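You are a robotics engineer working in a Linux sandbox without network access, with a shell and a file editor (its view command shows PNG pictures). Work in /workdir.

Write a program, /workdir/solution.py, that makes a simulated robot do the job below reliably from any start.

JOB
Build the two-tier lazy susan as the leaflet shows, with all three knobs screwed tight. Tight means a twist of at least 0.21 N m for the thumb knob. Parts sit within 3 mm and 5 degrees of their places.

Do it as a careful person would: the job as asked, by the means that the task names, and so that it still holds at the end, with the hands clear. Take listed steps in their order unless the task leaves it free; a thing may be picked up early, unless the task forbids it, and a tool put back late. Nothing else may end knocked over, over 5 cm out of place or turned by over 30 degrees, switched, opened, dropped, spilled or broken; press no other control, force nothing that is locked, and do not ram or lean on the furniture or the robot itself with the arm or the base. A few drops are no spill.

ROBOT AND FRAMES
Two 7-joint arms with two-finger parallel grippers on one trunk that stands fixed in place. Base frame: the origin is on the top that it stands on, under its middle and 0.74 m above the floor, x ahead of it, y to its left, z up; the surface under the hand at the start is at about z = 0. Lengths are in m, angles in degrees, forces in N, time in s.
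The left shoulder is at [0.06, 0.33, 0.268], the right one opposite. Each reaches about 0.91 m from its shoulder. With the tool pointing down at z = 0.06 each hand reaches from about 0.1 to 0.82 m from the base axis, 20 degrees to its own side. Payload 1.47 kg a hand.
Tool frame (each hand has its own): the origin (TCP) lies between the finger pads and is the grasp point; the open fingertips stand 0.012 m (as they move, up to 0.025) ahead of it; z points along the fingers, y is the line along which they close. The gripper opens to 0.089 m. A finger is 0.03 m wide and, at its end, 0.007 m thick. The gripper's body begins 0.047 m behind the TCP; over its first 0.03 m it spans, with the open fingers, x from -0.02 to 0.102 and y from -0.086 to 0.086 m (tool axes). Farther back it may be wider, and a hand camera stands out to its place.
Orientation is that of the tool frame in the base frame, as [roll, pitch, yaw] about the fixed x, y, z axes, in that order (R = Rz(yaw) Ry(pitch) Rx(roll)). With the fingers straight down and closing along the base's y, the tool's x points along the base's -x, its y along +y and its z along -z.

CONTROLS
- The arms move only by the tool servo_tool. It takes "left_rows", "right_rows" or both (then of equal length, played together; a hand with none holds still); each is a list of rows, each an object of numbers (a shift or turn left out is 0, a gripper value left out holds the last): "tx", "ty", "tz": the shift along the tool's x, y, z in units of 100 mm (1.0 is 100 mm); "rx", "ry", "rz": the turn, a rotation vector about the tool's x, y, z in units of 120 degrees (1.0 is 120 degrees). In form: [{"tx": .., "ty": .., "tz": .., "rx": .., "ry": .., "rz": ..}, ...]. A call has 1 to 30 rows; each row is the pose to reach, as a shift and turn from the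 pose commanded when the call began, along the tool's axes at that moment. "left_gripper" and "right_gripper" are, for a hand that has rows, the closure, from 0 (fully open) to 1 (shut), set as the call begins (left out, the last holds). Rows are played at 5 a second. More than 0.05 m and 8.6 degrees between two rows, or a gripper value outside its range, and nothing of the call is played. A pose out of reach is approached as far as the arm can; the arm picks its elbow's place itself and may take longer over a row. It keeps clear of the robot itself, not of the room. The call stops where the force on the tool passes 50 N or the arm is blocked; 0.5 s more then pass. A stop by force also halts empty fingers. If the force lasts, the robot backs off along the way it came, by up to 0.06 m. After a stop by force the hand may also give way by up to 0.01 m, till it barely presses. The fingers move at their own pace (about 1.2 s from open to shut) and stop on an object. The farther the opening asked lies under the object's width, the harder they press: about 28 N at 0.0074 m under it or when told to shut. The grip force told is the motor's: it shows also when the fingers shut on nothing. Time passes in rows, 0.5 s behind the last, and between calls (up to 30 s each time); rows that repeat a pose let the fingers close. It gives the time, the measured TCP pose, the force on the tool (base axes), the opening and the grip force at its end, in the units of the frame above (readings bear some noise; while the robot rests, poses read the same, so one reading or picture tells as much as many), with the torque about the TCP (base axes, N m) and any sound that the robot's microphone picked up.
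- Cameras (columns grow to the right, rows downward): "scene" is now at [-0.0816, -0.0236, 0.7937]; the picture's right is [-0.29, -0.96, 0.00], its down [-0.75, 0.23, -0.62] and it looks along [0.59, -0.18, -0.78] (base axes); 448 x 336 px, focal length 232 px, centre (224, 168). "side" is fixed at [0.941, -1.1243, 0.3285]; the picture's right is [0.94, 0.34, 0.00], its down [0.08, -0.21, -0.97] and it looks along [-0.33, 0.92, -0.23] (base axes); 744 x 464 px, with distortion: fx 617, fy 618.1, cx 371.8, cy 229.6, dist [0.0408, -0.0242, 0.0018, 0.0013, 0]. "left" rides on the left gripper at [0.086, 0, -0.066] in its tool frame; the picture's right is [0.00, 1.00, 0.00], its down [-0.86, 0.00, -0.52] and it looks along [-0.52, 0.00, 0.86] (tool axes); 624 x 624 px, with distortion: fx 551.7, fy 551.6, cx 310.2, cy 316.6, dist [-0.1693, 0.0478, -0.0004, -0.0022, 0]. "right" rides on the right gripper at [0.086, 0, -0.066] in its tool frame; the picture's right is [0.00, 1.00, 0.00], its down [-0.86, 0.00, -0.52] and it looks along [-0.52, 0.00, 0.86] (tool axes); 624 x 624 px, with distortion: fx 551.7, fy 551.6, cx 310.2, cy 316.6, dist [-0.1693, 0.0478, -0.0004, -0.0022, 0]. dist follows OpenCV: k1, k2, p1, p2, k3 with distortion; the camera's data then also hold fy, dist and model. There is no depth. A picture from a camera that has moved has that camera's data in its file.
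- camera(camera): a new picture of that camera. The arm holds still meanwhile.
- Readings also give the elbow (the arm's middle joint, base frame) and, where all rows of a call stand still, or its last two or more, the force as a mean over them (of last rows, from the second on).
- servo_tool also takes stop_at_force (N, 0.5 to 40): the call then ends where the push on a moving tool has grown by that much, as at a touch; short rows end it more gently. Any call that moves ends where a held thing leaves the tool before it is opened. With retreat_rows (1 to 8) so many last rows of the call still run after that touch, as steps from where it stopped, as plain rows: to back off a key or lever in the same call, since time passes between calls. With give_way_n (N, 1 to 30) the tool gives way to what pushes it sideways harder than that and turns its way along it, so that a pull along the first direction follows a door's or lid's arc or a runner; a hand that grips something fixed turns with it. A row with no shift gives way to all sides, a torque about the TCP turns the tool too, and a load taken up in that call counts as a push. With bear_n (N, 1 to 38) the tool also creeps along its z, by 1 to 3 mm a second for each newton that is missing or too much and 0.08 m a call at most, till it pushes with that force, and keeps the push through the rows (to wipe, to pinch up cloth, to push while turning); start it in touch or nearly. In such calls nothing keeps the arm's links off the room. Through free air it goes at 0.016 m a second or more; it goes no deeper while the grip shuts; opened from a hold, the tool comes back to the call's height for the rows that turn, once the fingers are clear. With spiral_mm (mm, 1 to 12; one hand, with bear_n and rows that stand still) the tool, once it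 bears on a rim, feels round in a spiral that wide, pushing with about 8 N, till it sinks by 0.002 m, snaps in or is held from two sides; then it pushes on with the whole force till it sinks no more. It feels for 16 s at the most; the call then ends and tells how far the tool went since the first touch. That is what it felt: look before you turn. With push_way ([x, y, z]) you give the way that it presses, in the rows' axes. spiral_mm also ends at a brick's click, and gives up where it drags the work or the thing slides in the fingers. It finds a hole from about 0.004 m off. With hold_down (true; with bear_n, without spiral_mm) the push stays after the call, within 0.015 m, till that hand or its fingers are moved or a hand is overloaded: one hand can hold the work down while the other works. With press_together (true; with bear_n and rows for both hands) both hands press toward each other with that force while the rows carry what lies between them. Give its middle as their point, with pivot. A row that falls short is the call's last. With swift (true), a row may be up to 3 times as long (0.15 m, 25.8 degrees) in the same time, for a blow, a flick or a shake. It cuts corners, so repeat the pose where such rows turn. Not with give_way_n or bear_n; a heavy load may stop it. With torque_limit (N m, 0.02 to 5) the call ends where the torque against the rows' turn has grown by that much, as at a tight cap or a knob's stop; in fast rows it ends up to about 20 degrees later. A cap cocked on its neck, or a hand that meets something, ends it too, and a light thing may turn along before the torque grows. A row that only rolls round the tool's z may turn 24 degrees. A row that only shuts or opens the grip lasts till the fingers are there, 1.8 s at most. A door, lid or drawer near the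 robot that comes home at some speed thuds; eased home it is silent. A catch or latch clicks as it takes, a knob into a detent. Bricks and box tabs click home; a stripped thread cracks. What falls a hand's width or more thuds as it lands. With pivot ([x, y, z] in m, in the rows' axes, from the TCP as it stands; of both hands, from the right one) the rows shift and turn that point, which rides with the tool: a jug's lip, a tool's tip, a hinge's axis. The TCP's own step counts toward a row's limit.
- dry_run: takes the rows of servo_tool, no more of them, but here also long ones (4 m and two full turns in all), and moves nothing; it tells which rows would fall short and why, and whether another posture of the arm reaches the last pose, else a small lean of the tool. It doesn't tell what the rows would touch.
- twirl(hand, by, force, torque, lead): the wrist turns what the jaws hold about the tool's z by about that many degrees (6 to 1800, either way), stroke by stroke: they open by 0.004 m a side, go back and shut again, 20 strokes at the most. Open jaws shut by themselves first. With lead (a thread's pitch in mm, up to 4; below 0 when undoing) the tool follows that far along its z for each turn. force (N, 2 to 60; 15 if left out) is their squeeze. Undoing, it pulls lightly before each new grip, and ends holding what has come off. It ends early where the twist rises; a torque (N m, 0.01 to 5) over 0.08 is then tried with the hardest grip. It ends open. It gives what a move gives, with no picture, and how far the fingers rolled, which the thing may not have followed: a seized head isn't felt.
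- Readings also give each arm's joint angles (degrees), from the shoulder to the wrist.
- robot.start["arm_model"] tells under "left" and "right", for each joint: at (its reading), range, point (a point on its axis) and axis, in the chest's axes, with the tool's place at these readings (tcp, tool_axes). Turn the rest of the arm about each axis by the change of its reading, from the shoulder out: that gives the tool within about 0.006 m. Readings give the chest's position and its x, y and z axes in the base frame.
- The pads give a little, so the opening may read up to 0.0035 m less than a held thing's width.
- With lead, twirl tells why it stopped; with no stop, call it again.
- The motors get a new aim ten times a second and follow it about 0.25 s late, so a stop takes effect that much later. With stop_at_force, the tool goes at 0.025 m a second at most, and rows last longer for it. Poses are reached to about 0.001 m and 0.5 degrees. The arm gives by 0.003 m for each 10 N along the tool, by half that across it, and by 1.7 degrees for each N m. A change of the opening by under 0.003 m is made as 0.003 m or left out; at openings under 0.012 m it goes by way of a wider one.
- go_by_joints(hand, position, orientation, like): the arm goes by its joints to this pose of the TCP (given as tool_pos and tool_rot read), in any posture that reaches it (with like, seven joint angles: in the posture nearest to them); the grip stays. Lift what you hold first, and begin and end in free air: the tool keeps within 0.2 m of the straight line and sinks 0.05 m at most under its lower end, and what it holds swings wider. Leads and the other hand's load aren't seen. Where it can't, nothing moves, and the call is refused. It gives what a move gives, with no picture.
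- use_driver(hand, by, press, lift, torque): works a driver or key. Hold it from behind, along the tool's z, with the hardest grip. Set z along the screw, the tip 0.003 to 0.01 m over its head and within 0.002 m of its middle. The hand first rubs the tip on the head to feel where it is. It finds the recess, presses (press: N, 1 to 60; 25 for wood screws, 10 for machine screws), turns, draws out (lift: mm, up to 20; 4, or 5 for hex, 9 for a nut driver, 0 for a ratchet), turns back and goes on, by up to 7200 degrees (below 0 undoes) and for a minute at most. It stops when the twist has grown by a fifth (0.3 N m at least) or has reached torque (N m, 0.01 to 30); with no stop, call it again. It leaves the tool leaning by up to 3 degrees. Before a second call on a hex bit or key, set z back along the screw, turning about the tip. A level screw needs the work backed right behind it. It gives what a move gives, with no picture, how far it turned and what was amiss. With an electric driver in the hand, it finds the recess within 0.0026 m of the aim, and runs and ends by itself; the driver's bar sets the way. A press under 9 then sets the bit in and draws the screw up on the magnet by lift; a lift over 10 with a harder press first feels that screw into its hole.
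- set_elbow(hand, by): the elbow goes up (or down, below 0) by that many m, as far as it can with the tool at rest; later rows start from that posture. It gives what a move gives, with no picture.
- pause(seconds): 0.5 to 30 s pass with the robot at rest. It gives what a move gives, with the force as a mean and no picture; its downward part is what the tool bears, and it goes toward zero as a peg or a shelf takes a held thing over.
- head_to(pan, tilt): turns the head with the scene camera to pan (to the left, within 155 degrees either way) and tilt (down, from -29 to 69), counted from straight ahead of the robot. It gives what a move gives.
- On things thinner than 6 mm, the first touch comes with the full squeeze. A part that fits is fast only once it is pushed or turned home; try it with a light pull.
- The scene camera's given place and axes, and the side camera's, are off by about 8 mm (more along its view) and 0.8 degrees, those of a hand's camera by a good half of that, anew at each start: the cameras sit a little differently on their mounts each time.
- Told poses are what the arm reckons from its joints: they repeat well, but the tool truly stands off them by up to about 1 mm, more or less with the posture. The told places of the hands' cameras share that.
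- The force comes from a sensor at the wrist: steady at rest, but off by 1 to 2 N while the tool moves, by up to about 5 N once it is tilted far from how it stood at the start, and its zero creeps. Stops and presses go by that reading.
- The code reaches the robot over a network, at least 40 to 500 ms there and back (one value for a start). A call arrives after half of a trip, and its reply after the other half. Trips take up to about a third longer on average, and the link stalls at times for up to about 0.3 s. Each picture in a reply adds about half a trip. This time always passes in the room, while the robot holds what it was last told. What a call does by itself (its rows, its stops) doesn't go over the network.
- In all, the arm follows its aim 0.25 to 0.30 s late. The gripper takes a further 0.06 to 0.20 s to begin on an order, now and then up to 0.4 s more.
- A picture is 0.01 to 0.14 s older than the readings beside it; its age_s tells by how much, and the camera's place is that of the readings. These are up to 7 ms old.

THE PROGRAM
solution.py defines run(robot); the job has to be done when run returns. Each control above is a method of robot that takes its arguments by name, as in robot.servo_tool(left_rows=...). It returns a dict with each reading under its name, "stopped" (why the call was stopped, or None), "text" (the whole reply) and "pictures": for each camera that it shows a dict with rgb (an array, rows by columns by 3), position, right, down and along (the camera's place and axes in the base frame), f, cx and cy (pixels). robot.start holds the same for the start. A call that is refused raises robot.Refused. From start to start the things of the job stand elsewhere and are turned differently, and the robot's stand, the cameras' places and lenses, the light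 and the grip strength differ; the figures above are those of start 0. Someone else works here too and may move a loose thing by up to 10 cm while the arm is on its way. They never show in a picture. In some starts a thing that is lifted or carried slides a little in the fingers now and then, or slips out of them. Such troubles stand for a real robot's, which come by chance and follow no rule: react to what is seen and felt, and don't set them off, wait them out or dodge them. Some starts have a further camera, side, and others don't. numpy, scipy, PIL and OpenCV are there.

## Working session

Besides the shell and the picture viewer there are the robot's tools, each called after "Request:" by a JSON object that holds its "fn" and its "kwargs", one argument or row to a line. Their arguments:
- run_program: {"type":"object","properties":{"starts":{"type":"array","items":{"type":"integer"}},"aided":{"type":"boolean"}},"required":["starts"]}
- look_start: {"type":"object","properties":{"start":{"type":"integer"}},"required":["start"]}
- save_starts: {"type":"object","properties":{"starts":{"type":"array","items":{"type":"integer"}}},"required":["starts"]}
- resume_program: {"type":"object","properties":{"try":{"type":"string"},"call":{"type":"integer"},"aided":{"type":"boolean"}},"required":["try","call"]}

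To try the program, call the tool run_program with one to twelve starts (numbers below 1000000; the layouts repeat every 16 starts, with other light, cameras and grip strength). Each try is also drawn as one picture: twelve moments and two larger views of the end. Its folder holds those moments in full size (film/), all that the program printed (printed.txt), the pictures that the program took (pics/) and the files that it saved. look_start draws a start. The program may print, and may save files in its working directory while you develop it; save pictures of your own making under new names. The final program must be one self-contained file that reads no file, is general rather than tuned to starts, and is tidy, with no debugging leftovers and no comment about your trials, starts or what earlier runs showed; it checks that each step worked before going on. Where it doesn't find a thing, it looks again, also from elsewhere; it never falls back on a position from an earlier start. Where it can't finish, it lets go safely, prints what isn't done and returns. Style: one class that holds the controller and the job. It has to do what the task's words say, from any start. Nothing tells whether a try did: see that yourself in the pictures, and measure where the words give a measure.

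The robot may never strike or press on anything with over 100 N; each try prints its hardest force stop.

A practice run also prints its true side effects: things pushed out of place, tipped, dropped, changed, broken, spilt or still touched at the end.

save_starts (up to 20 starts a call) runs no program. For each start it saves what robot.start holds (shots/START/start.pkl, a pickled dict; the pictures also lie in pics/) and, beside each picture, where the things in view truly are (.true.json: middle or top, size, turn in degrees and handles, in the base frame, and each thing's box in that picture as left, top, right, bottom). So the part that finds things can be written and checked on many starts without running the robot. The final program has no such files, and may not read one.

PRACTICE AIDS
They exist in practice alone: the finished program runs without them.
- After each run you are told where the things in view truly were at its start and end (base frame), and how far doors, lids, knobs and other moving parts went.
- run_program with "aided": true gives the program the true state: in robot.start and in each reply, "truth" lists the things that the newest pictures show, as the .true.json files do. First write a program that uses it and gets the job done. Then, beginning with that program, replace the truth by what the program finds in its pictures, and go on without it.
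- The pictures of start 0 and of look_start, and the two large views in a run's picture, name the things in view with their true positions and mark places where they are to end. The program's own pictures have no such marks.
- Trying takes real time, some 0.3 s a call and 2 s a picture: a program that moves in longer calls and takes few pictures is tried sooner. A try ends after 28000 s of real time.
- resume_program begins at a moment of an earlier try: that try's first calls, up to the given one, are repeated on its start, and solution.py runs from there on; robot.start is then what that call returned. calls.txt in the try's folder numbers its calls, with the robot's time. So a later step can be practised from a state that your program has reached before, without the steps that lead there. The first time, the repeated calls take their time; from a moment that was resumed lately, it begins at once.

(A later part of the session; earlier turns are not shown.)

```bash
cd /workdir && cat p1.py
```

```text
"""Builds the two-tier lazy susan: ball ring, lower tier, three posts, upper tier, three knobs.

Parts are found by fitting their edges to the hand cameras' pictures. Poses are 4 x 4
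matrices in the base frame; a part's own frame has its origin at the middle of its foot.
"""
from collections import namedtuple
from contextlib import suppress
from functools import lru_cache
from itertools import product
from types import SimpleNamespace

import cv2
import numpy as np
from numpy.linalg import inv, norm
from scipy.optimize import least_squares
from scipy.spatial import Delaunay
from scipy.spatial.transform import Rotation

MM = 0.001
DEG = np.pi / 180


# ---------------------------------------------------------------- poses

def shift(x=0.0, y=0.0, z=0.0):
    pose = np.eye(4)
    pose[:3, 3] = x, y, z
    return pose


def frame(position, rotation):
    pose = shift(*position)
    pose[:3, :3] = rotation.as_matrix()
    return pose


def turn(axis, degrees):
    return frame((0, 0, 0), Rotation.from_euler(axis, degrees, degrees=True))


def twist(vector):
    """The pose, or stack of poses, for a shift followed by a rotation vector."""
    vector = np.asarray(vector, float)
    pose = np.tile(np.eye(4), vector.shape[:-1] + (1, 1))
    pose[..., :3, :3] = Rotation.from_rotvec(vector[..., 3:]).as_matrix()
    pose[..., :3, 3] = vector[..., :3]
    return pose


def apply(pose, points):
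    return np.asarray(points) @ np.swapaxes(pose[..., :3, :3], -1, -2) + pose[..., None, :3, 3]


def wrap(degrees, period=360):
    return (degrees + period / 2) % period - period / 2


def yaw_of(pose):
    return np.degrees(np.arctan2(pose[1, 0], pose[0, 0]))


def tilt_of(pose):
    return np.degrees(np.arccos(np.clip(pose[2, 2], -1, 1)))


def levelled(pose):
    return shift(*pose[:3, 3]) @ turn("z", yaw_of(pose))


def apart(a, b):
    """Horizontal distance between two poses."""
    return norm(a[:2, 3] - b[:2, 3])


def angle_between(a, b):
    return np.degrees(np.arccos(np.clip((np.trace(a[:3, :3].T @ b[:3, :3]) - 1) / 2, -1, 1)))


def span(half, step):
    count = round(half / step)
    return np.arange(-count, count + 1) * step


def grid(*axes):
    return np.stack(np.meshgrid(*axes, indexing="ij"), -1).reshape(-1, len(axes)).astype(float)


# ---------------------------------------------------------------- shapes

Solid = namedtuple("Solid", "radius bore z0 z1 sides x y yaw footless", defaults=(0.0, 0.0, 0.0, False))


def solid(radius, z0, z1, bore=0, sides=0):
    """An upright cylinder, or a prism whose radius is half its width over the flats (mm)."""
    return Solid(radius * MM, bore * MM, z0 * MM, z1 * MM, sides)


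STATIONS = [turn("z", angle) @ shift(0.066) for angle in (0, 120, 240)]


def placed(model, poses):
    """Upright copies of a model's solids at these poses."""
    return [shape._replace(x=pose[0, 3], y=pose[1, 3], yaw=yaw_of(pose) * DEG,
                           z0=shape.z0 + pose[2, 3], z1=shape.z1 + pose[2, 3]) for pose in poses for shape in model]


POST_TOP = [solid(5.5, 98, 100, sides=4)._replace(footless=True), solid(2.8, 100, 113.3)]
POST_END = [solid(6, 85, 98, sides=4)._replace(footless=True), *POST_TOP]
MODELS = {
    "base": [solid(75, 0, 11.5), solid(38, 11.5, 16), solid(5, 18, 39)],
    "ring": [solid(55, 1.5, 8.8, bore=38.9)],
    "lower tier": [solid(95, 0, 24, bore=92), solid(94, 0, 4), solid(12, 4, 14, bore=5.2),
                   *placed([solid(9.3, 4, 22, bore=7.2, sides=4)], STATIONS)],
    "post": [solid(6, 0, 98, sides=4), *POST_TOP],
    "upper tier": [solid(95, 0, 15.8, bore=92), solid(94, 0, 4), *placed([solid(4, 3.9, 4)], STATIONS)],
    "knob": [solid(7.9, 0, 16.7), solid(13.3, 16.7, 29.4)],
}
SEATS = {
    "base": [shift()],
    "ring": [shift(z=0.012)],
    "lower tier": [shift(z=0.022)],
    "post": [station @ shift(z=0.026) for station in STATIONS],
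    "upper tier": [shift(z=0.126)],
    "knob": [station @ shift(z=0.130) for station in STATIONS],
}
LEAFLET_LEAN = turn("y", -29)
LEAFLET_DRAWINGS = [(-0.152, 0.063), (-0.051, 0.057), (0.05, 0.076), (0.151, 0.07), (0.05, 0.204), (0.151, 0.178)]

CAMERA_MOUNT = shift(0.0864, 0, -0.0671) @ turn("xyz", (-31.14, 0, 90))


def middle_of(kind):
    return shift(z=max(shape.z1 for shape in MODELS[kind]) / 2)


def fingertip(gap):
    """How far the fingertips stand ahead of the TCP at this opening."""
    return np.sqrt(0.055 ** 2 - (gap / 2 - 0.009) ** 2) - 0.030


def finger_boxes(gap):
    """Boxes (low corner, high corner) round the fingers, in the tool frame."""
    tip, inner = fingertip(gap), gap / 2
    boxes = [((-0.015, inner, tip - 0.021), (0.015, inner + 0.007, tip)),
             ((-0.015, inner, tip - 0.045), (0.015, inner + 0.013, tip - 0.021)),
             ((-0.018, inner + 0.002, tip - 0.072), (0.018, inner + 0.03, tip - 0.045))]
    return np.sort([np.multiply(box, (1, side, 1)) for box in boxes for side in (1, -1)], axis=1)


def corners(shape, spacing):
    """Points round the lower and the upper end of a solid."""
    count = shape.sides or max(12, int(2 * np.pi * shape.radius / spacing))
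    angles = shape.yaw + (np.arange(count) + 0.5) * 2 * np.pi / count
    radius = shape.radius / (np.cos(np.pi / count) if shape.sides else 1)
    ring = np.c_[shape.x + radius * np.cos(angles), shape.y + radius * np.sin(angles)]
    return np.array([np.c_[ring, np.full(count, z)] for z in (shape.z0, shape.z1)])


def inside(model, points, margin=0.15 * MM):
    hit = np.zeros(points.shape[:-1], bool)
    for shape in model:
        level = (points[..., 2] > shape.z0 + margin) & (points[..., 2] < shape.z1 - margin)
        x, y = points[level, 0] - shape.x, points[level, 1] - shape.y
        r = np.hypot(x, y)
        if shape.sides:
            r *= np.cos(wrap(np.arctan2(y, x) - shape.yaw, 2 * np.pi / shape.sides))
        hit[level] |= (r < shape.radius - margin) & (r > shape.bore + margin if shape.bore else True)
    return hit


def cloud(model, spacing):
    """Points that fill a model."""
    points = np.vstack([grid(shape.x + span(1.5 * shape.radius, spacing), shape.y + span(1.5 * shape.radius, spacing),
                             np.linspace(shape.z0, shape.z1, 2 + int((shape.z1 - shape.z0) / spacing / 2)))
                        for shape in model])
    rims = [np.vstack(corners(shape, spacing)) for shape in model]
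    return np.vstack([points[inside(model, points, margin=-0.1 * MM)], *rims])


CLOUDS = {kind: cloud(model, 4 * MM) for kind, model in MODELS.items()}


def wall_edges(shape, radius, eye, spacing):
    """Yields points and tangents along the edges of a solid's outer or inner wall."""
    centre = np.array([shape.x, shape.y, 0])
    if shape.sides:
        half = radius * np.tan(np.pi / shape.sides)
        count = max(2, int(2 * half / spacing))
        faces = shape.yaw + np.arange(shape.sides) * 2 * np.pi / shape.sides
        angles = np.repeat(faces, count)
        along = np.tile(np.linspace(-0.7, 0.7, count) * half, shape.sides)
        uprights, distance = faces + np.pi / shape.sides, np.hypot(radius, half)
    else:
        count = int(np.clip(2 * np.pi * radius / spacing, 10, 120))
        angles, along = np.arange(count) * 2 * np.pi / count, np.zeros(count)
        dx, dy, _ = eye - centre
        spread = np.arccos(radius / max(radius, np.hypot(dx, dy)))
        uprights = np.arctan2(dy, dx) + np.array([-spread, spread] if radius == shape.radius else [])
        distance = radius
    outward = np.c_[np.cos(angles), np.sin(angles), 0 * angles]
    tangents = np.c_[-np.sin(angles), np.cos(angles), 0 * angles]
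    for z in (shape.z0, shape.z1)[shape.footless:]:
        yield centre + radius * outward + along[:, None] * tangents + (0, 0, z), tangents
    count = min(int((shape.z1 - shape.z0) / spacing / 1.5), 16)
    heights = np.linspace(shape.z0, shape.z1, count + 2)[1:-1]
    for angle in uprights:
        yield (centre + grid(distance * np.cos(angle), distance * np.sin(angle), heights),
               np.tile((0, 0, 1.0), (count, 1)))


def outline(model, eye, spacing):
    """Points and tangents of the edges that can be seen from eye, in the model's frame."""
    edges = [edge for shape in model for radius in (shape.radius, shape.bore) if radius
             for edge in wall_edges(shape, radius, eye, spacing)]
    points, tangents = (np.vstack(column) for column in zip(*edges))
    rays = (eye - points) / norm(eye - points, axis=1, keepdims=True)
    steps = np.r_[0.6:6:0.7, 6:40:2] * MM
    seen = ~inside(model, points[:, None] + rays[:, None] * steps[:, None]).any(1)
    return points[seen], tangents[seen]


# ---------------------------------------------------------------- pictures

def told_pose(picture):
    return frame(picture["position"], Rotation.from_matrix(np.c_[picture["right"], picture["down"], picture["along"]]))


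def told_mount(picture, tool):
    """Where the robot takes a hand camera to sit on the tool; offsets within the readings' noise are ignored."""
    offset = (inv(tool @ CAMERA_MOUNT) @ told_pose(picture))[:3, 3]
    return CAMERA_MOUNT @ shift(*offset * (np.abs(offset) > 1.2 * MM))


def make_view(picture, gap, mount, correction):
    """A hand camera's picture with its lens, its pose and the tool's pose."""
    told = told_pose(picture)
    rgb = np.ascontiguousarray(picture["rgb"], np.uint8)
    view = SimpleNamespace(
        rgb=rgb, tone=cv2.GaussianBlur(np.sqrt(rgb.astype(np.float32) + 8), (0, 0), 0.8),
        focal=np.array([picture["f"], picture.get("fy", picture["f"])]),
        centre=np.array([picture["cx"], picture["cy"]]),
        distortion=np.asarray(picture.get("dist", np.zeros(5)), float),
        told=told, tool=told @ inv(mount), gap=gap, edges=None, dark=None)
    correct_view(view, correction)
    return view


def correct_view(view, correction):
    """Sets the camera's true pose and masks the fingers out."""
    view.pose = view.told @ correction
    view.hidden = np.ones(view.rgb.shape[:2], np.uint8)
    view.hidden[4:-4, 4:-4] = 0
    for low, high in finger_boxes(view.gap):
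        paint(view.hidden, view, apply(view.tool, grid(*zip(low, high))), border=4)


def pixels(view, points):
    """Pixels of points given in the camera's own frame."""
    depth = np.maximum(points[..., 2], 0.01)
    x, y = points[..., 0] / depth, points[..., 1] / depth
    k1, k2, p1, p2, k3 = view.distortion
    r2 = np.minimum(x * x + y * y, 1.5)
    radial = 1 + r2 * (k1 + r2 * (k2 + r2 * k3))
    u = x * radial + 2 * p1 * x * y + p2 * (r2 + 2 * x * x)
    v = y * radial + 2 * p2 * x * y + p1 * (r2 + 2 * y * y)
    return np.stack([u, v], -1) * view.focal + view.centre


def project(view, points):
    return pixels(view, apply(inv(view.pose), points))


def on_plane(view, uv, z):
    """The points at height z that these pixels show."""
    lens = np.vstack([np.c_[np.diag(view.focal), view.centre], (0, 0, 1)])
    xy = cv2.undistortPoints(np.array(uv, float).reshape(-1, 1, 2), lens, view.distortion)[:, 0]
    rays = np.c_[xy, np.ones(len(xy))] @ view.pose[:3, :3].T
    return view.pose[:3, 3] + rays * (z - view.pose[2, 3]) / np.minimum(rays[:, 2:], -0.01)


def nearest(view, uv):
    """Row and column indices of pixels; those outside the picture fall on its hidden border."""
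    rows, columns = view.hidden.shape
    return (np.clip(uv[..., 1] + 0.5, 0, rows - 1).astype(int),
            np.clip(uv[..., 0] + 0.5, 0, columns - 1).astype(int))


def paint(mask, view, points, border=0):
    hull = cv2.convexHull(np.clip(project(view, points), -2000, 3000).round().astype(np.int32))
    cv2.fillConvexPoly(mask, hull, 1)
    if border:
        cv2.polylines(mask, [hull], True, 1, 2 * border)


def silhouette(view, kind, pose, border=0):
    mask = np.zeros_like(view.hidden)
    for shape in MODELS[kind]:
        paint(mask, view, apply(pose, np.vstack(corners(shape, 4 * MM))), border)
    return mask


def without(view, things):
    """A copy of the view in which these (kind, pose) things are masked out."""
    masks = [silhouette(view, kind, pose, border=3) for kind, pose in things]
    return SimpleNamespace(**{**vars(view), "hidden": np.max([view.hidden, *masks], axis=0)})


def colour_mask(view, hues, saturation):
    hsv = cv2.cvtColor(cv2.blur(view.rgb, (5, 5)), cv2.COLOR_RGB2HSV)
    return cv2.inRange(hsv, (hues[0] // 2, int(255 * saturation), 20), (hues[1] // 2, 255, 255)) > 0


def teal_mask(view):
    return colour_mask(view, (130, 215), 0.25)


def round_kernel(size):
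    return cv2.getStructuringElement(cv2.MORPH_ELLIPSE, (size, size))


def dark_mask(view):
    """Compact patches that are blacker than their surroundings and not merely teal in shadow."""
    if view.dark is None:
        rgb = cv2.blur(view.rgb, (3, 3)).astype(np.float32)
        greenish = np.maximum(rgb[..., 1] - rgb[..., 0], 0)
        light = rgb.max(2) + 2 * greenish + np.maximum(rgb[..., 0] - rgb[..., 2], 0)
        size = int(0.045 * view.focal[0] / max(view.pose[2, 3] - 0.1, 0.15))
        around = cv2.morphologyEx(light, cv2.MORPH_CLOSE, np.ones((size, size), np.uint8))
        dark = (light < np.minimum(0.57 * around, 160)) & (greenish < 12)
        view.dark = cv2.morphologyEx(dark.astype(np.uint8), cv2.MORPH_OPEN, round_kernel(13))
    return view.dark > view.hidden


def edge_maps(view):
    """For eight directions, how clearly an edge crosses near each pixel (0 to 255)."""
    if view.edges is None:
        dx, dy = (cv2.Sobel(view.tone, cv2.CV_32F, *order, scale=1 / 8) for order in ((1, 0), (0, 1)))
        xx, xy, yy = (dx * dx).sum(2), (dx * dy).sum(2), (dy * dy).sum(2)
        faint = max(0.08, 2.5 * float(np.sqrt(np.median(xx + yy))))
        ways = [(float(np.cos(a)), float(np.sin(a))) for a in np.arange(8) * np.pi / 8]
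        slopes = [np.sqrt(np.abs(xx * c * c + xy * 2 * c * s + yy * s * s)) for c, s in ways]
        maps = []
        for k in range(8):
            clear = np.maximum(slopes[k] - 1.5 * slopes[k - 4], 0) ** 2
            near = cv2.dilate(255 * clear / (clear + faint ** 2), np.ones((3, 3), np.uint8))
            maps.append(cv2.GaussianBlur(near, (0, 0), 1).astype(np.uint8))
        view.edges = np.array(maps)
    return view.edges


# ---------------------------------------------------------------- fitting shapes to pictures

def model_edges(view, model, to_camera):
    """Edge points of a model that face the camera, with their pixels and normals."""
    eye = inv(to_camera)[:3, 3]
    points, tangents = outline(model, eye, 5 * norm(eye) / view.focal[0])
    uv = pixels(view, apply(to_camera, points))
    along = pixels(view, apply(to_camera, points + 0.1 * MM * tangents)) - uv
    return points, uv, along[:, ::-1] * (-1, 1) / (norm(along, axis=1, keepdims=True) + 1e-12)


def edge_scores(views, model, poses):
    """For a stack of similar poses, the share of the model's edges that the pictures bear out."""
    found, seen = np.zeros(len(poses)), np.zeros(len(poses))
    extent = max(np.hypot(shape.x, shape.y) + shape.radius for shape in model)
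    for view in views:
        to_camera = inv(view.pose) @ poses
        middle = to_camera[len(poses) // 2]
        if norm(middle[:2, 3]) > 0.75 * middle[2, 3] + extent:
            continue
        points, _, normals = model_edges(view, model, middle)
        if len(points):
            some = slice(None, None, 1 + len(points) // 150)
            ways = np.round(np.arctan2(normals[some, 1], normals[some, 0]) * 8 / np.pi).astype(int) % 8
            at = nearest(view, pixels(view, apply(to_camera, points[some])))
            shown = view.hidden[at] == 0
            found += (edge_maps(view)[(ways, *at)] * shown).mean(1) / 255
            seen += shown.mean(1)
    return found / (seen + 0.3)


def edge_score(views, model, pose):
    return edge_scores(views, model, pose[None])[0]


def search(views, model, pose, axes, about=None):
    """The best of a grid of shifts and turns of pose, taken in the frame about."""
    about = pose if about is None else about
    poses = about @ twist(grid(*axes)) @ inv(about) @ pose
    return poses[edge_scores(views, model, poses).argmax()]


def find_edges(view, uv, normals, reach):
    """Offset along each normal to the likeliest edge, and that edge's weight (0 to 1)."""
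    offsets = span(2 * reach + 1.5, 0.5)
    at = (uv[:, None] + normals[:, None] * offsets[:, None]).astype(np.float32)
    profile = cv2.remap(view.tone, at, None, cv2.INTER_LINEAR, borderMode=cv2.BORDER_REPLICATE)
    slope = norm(profile[:, 2:] - profile[:, :-2], axis=2)
    before, middle, after = slope[:, :-2], slope[:, 1:-1], slope[:, 2:]
    offsets = offsets[2:-2]
    weight = middle ** 2 / (middle ** 2 + 0.2 ** 2)
    merit = ((middle >= before) & (middle > after)) * weight * np.exp(-0.5 * (offsets / reach) ** 2)
    best = np.arange(len(uv)), merit.argmax(1)
    bend = np.minimum(before[best] - 2 * middle[best] + after[best], -1e-6)
    fine = np.clip(0.25 * (before[best] - after[best]) / bend, -0.25, 0.25)
    return offsets[best[1]] + fine, weight[best] * (merit[best] > 0)


def fit(views, model, pose, freedom, about=None, reach=4):
    """Refines a pose on the pictures' edges; returns it with the share of edges that match.

    freedom is the doubt in the pose along (mm) and round (degrees) the axes of the frame about.
    """
    about = pose if about is None else about
    scale = np.multiply(freedom, [MM] * 3 + [DEG] * 3)
    x, quality = np.zeros(6), 0.0
    for width in np.maximum(reach * 0.7 ** np.arange(7), 1.3):
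        trials = about @ twist((x + 1e-3 * np.eye(7, 6, -1)) * scale) @ inv(about) @ pose
        matches = []
        for view in views:
            to_camera = inv(view.pose) @ trials
            points, uv, normals = model_edges(view, model, to_camera[0])
            shown = view.hidden[nearest(view, uv)] == 0
            if shown.sum() > 5:
                points, uv, normals = points[shown], uv[shown], normals[shown]
                slopes = 1e3 * ((pixels(view, apply(to_camera[1:], points)) - uv) * normals).sum(2).T
                matches.append((slopes, *find_edges(view, uv, normals, width)))
        if not matches:
            return pose, 0.0
        slopes, offsets, weights = (np.concatenate(column) for column in zip(*matches))
        step = np.zeros(6)
        for _ in range(4):
            trust = weights / (1 + ((slopes @ step - offsets) / (0.4 * width)) ** 2) / (1 + width) ** 2
            step = np.linalg.solve(slopes.T * trust @ slopes + np.eye(6), slopes.T * trust @ offsets - x)
        x += step
        quality = float(np.mean(weights * np.exp(-0.5 * (slopes @ step - offsets) ** 2)))
    return about @ twist(x * scale) @ inv(about) @ pose, quality


def sweep(views, model, starts, region, step, count):
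    """The best separate places for a model within region (x, y, half depth, half width)."""
    x, y, depth, width = region
    tile = twist(grid(span(12 * step, step), span(12 * step, step), 0, 0, 0, 0))
    peaks = []
    for start, (dx, dy) in product(starts, grid(span(depth, 25 * step), span(width, 25 * step))):
        poses = tile @ shift(x + dx, y + dy) @ start
        scores = edge_scores(views, model, poses)
        peaks.append((scores.max(), poses[scores.argmax()]))
    return distinct(peaks)[:count]


def distinct(rated):
    """The poses of (rating, pose) pairs, best first, without repeats of the same place."""
    kept = []
    for _, pose in sorted(rated, key=lambda pair: -pair[0]):
        if all(apart(pose, other) > 0.018 for other in kept):
            kept.append(pose)
    return kept


def round_solids(model):
    return [shape for shape in model if not (shape.x or shape.y)]


def fit_disc(views, model, pose, play=0.008, guests=()):
    """Pose of the base, the ring or a tier within play of pose; its match as a whole and at the stations.

    guests are the solids of parts that may or may not stand at the stations.
    """
    plain = round_solids(model)
    marks = model[len(plain):]
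    near = span(play, 1.5 * MM)
    level = search(views, plain, pose, (near, near, span(play, 3 * MM), 0, 0, 0))
    found, quality = fit(views, plain, level, (4, 4, 4, 3, 3, 0))
    for lean in sorted(grid(span(18 * DEG, 9 * DEG), span(18 * DEG, 9 * DEG)), key=norm)[1:21]:
        if 0.15 < quality < 0.64:
            near, leans = span(4.5 * MM, 1.5 * MM), span(3 * DEG, 3 * DEG)
            start = twist((*level[:2, 3], pose[2, 3] + 0.9 * plain[0].radius * norm(lean), *lean, 0))
            leaning = search(views, plain, start, (near, near, span(0.012, 4 * MM), leans, leans, 0))
            other = fit(views, plain, leaning, (4, 4, 4, 3, 3, 0), reach=6)
            found, quality = other if other[1] > quality + 0.08 else (found, quality)
    if not marks:
        return found, quality, quality
    turned = [found @ turn("z", angle) for angle in range(-60, 60, 10)]
    fine = twist(grid(0, 0, span(1.5 * MM, 1.5 * MM), 0, 0, span(5 * DEG, DEG)))
    scores = np.array([sum(edge_scores(views, shapes, start @ fine).reshape(3, -1).max(0)
                           for shapes in (marks, guests) if shapes) for start in turned])
    coarse, step = np.unravel_index(scores.argmax(), scores.shape)
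    return *fit(views, model, turned[coarse] @ fine[step], (2, 2, 2, 2, 2, 1), reach=2), scores.max()


def find_disc(views, model, region, height=0.006):
    """The pose of the base, the ring or a tier within region, or None."""
    best, found = 0.48, None
    for start in sweep(views, round_solids(model), [shift(z=height)], region, 4 * MM, 4):
        if best < 0.63 and not all(view.hidden[nearest(view, project(view, start[None, :3, 3]))] for view in views):
            pose, *match = fit_disc(views, model, start)
            if min(match) > best:
                best, found = min(match), pose
    return found


def standing_posts(views, region):
    """Yields poses of what may be posts that stand upright or lean in their holders."""
    model, near, leans = MODELS["post"], span(3 * MM, MM), span(10 * DEG, DEG)
    starts = [shift(z=0.008) @ turn("z", angle) for angle in (0, 30, 60)]
    for spot in sweep(views, POST_END, starts, region, 2.5 * MM, 10):
        tops = [search(views, POST_END, spot @ turn("z", angle), (near, near, 2 * near, 0, 0, 0))
                for angle in range(0, 90, 15)]
        top = max(tops, key=lambda pose: edge_score(views, POST_END, pose))
        yield search(views, model, top, (0, 0, 0, leans, leans, 0), top @ shift(z=0.1))


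def fallen_posts(views, region):
    """Yields poses of what may be posts on their sides, along straight edges in the pictures."""
    model, middle = MODELS["post"], shift(z=0.05)
    rated = []
    for view, colour in product(views, (0, 2)):
        lines = cv2.createLineSegmentDetector().detect(view.rgb[..., colour].copy())[0]
        for ends in [] if lines is None else lines.reshape(-1, 2, 2):
            a, b = on_plane(view, ends, 0.02)
            if 0.045 < norm(b - a) < 0.12 and np.all(np.abs(a[:2] - region[:2]) < region[2:]):
                lie = turn("yz", (90, np.degrees(np.arctan2(b[1] - a[1], b[0] - a[0])))) @ inv(middle)
                spots = np.array([shift(*on_plane(view, ends, z)[:, :2].mean(0), z - 0.006) for z in np.r_[12:50:3] * MM])
                poses = np.vstack(spots[:, None] @ lie @ twist(grid(0, span(9 * MM, 1.5 * MM), 0, 0, 0, 0)))
                scores = edge_scores(views, model, poses)
                rated.append((scores.max(), poses[scores.argmax()] @ middle))
    for spot, angle in product(distinct(rated)[:24], (0, 180)):
        spot = spot @ turn("x", angle)
        axes = (span(4 * MM, 2 * MM), span(2 * MM, MM), span(0.032, 2 * MM), 0, span(28 * DEG, 4 * DEG), 0)
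        yield search(views, model, spot @ inv(middle), axes, spot)


def post_evidence(views, pose):
    """How well the second-best picture bears out both a whole post and its upper end."""
    scores = [0, 0]
    for view in views:
        if not view.hidden[nearest(view, project(view, apply(pose, grid(0, 0, (0.03, 0.114)))))].any():
            scores.append(min(edge_score([view], model, pose) for model in (MODELS["post"], POST_TOP)))
    return sorted(scores)[-2]


def find_posts(views, candidates, least):
    """Those candidates whose match reaches least, best first."""
    middle = shift(z=0.06)
    rated = []
    for start in candidates:
        pose, quality = fit(views, MODELS["post"], start, (2, 2, 3, 1.5, 1.5, 8), start @ middle, reach=3)
        match = min(quality, 1.2 * post_evidence(views, pose))
        if match > least:
            rated.append((match, levelled(pose @ middle) if tilt_of(pose) < 3.5 else pose @ middle))
    return [pose @ inv(middle) for pose in distinct(rated)]


def knob_overlap(views, pose):
    """How well a knob at pose covers a black patch in the best three pictures (0 to 1)."""
    shares = []
    for view in views:
        shape = silhouette(view, "knob", pose)
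        x, y, width, height = cv2.boundingRect(shape)
        window = np.s_[max(y - height // 4, 0):y + height * 5 // 4, max(x - width // 4, 0):x + width * 5 // 4]
        shown, dark = shape[window] > view.hidden[window], dark_mask(view)[window]
        if shown.sum() > 0.9 * shape[window].sum():
            shares.append((shown & dark).sum() / (shown.sum() + (dark > shown).sum() / 2))
    return sum(sorted(shares)[-3:]) / np.clip(len(shares), 2, 3)


def fit_knob(views, spot):
    """Rating and pose of the knob whose middle is near spot, whether it stands, lies or is upside down."""
    model, near = MODELS["knob"], span(6 * MM, 1.5 * MM)
    rated = []
    for lean in [np.eye(4), turn("y", 180)] + [turn("yz", (82, angle)) for angle in range(0, 360, 30)]:
        pose = search(views, model, spot @ lean @ shift(z=-0.02), (near, near, span(0.016, 2 * MM), 0, 0, 0), spot)
        lying = abs(lean[2, 2]) < 0.5
        pose, quality = fit(views, model, pose, (2, 2, 2, 15 * lying, 12 * lying, 0), pose @ shift(z=0.02))
        buried = apply(pose, CLOUDS["knob"])[:, 2].min() < -0.005
        rated.append((quality + knob_overlap(views, pose) - buried, pose))
    return max(rated, key=lambda pair: pair[0])


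def find_knobs(views, region):
    spots = []
    for view in views:
        _, _, stats, centres = cv2.connectedComponentsWithStats(dark_mask(view).astype(np.uint8))
        for (*_, width, height, area), centre in zip(stats[1:], centres[1:]):
            if area > max(400, 0.35 * max(width, height) ** 2):
                spots += [shift(*on_plane(view, centre, z)[0]) for z in np.r_[8:50:5, 138:160:5] * MM]
    spots = [(knob_overlap(views, spot @ shift(z=-0.02)), spot) for spot in spots
             if np.all(np.abs(spot[:2, 3] - region[:2]) < region[2:])]
    fits = [fit_knob(views, spot) for spot in distinct([pair for pair in spots if pair[0] > 0.5])]
    return distinct([pair for pair in fits if pair[0] > 1.2])


def find_leaflet(views):
    """Pose of the middle of the leaflet's foot, from the teal drawings on it."""
    drawn = np.array([(0, y + dy, z + dz) for y, z in LEAFLET_DRAWINGS
                      for dy, dz in grid((-0.02, 0.02), (-0.02, 0.02))])
    blank = np.vstack([grid(0, span(0.2, 0.05), (0.003, 0.138)), grid(0, span(0.2, 0.1), (0.04, 0.1)),
                       grid(0, (-0.25, 0.25), (0.05, 0.08, 0.19)), grid(0, (-0.15, -0.05), 0.19)])
    places = grid(np.arange(0.15, 0.55, 0.01), span(0.4, 0.01), 0, 0, 0, span(24 * DEG, 2 * DEG))
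    poses = twist(places)
    scores = np.zeros(len(poses))
    for view in views:
        teal = teal_mask(view) & (view.hidden == 0)
        for points, sign in ((drawn, 1), (blank, -1)):
            scores += sign * teal[nearest(view, project(view, apply(poses @ LEAFLET_LEAN, points)))].sum(1)
    return twist(np.average(places, 0, np.exp((scores - scores.max()) / 1.5))) if scores.max() > 10 else None
```

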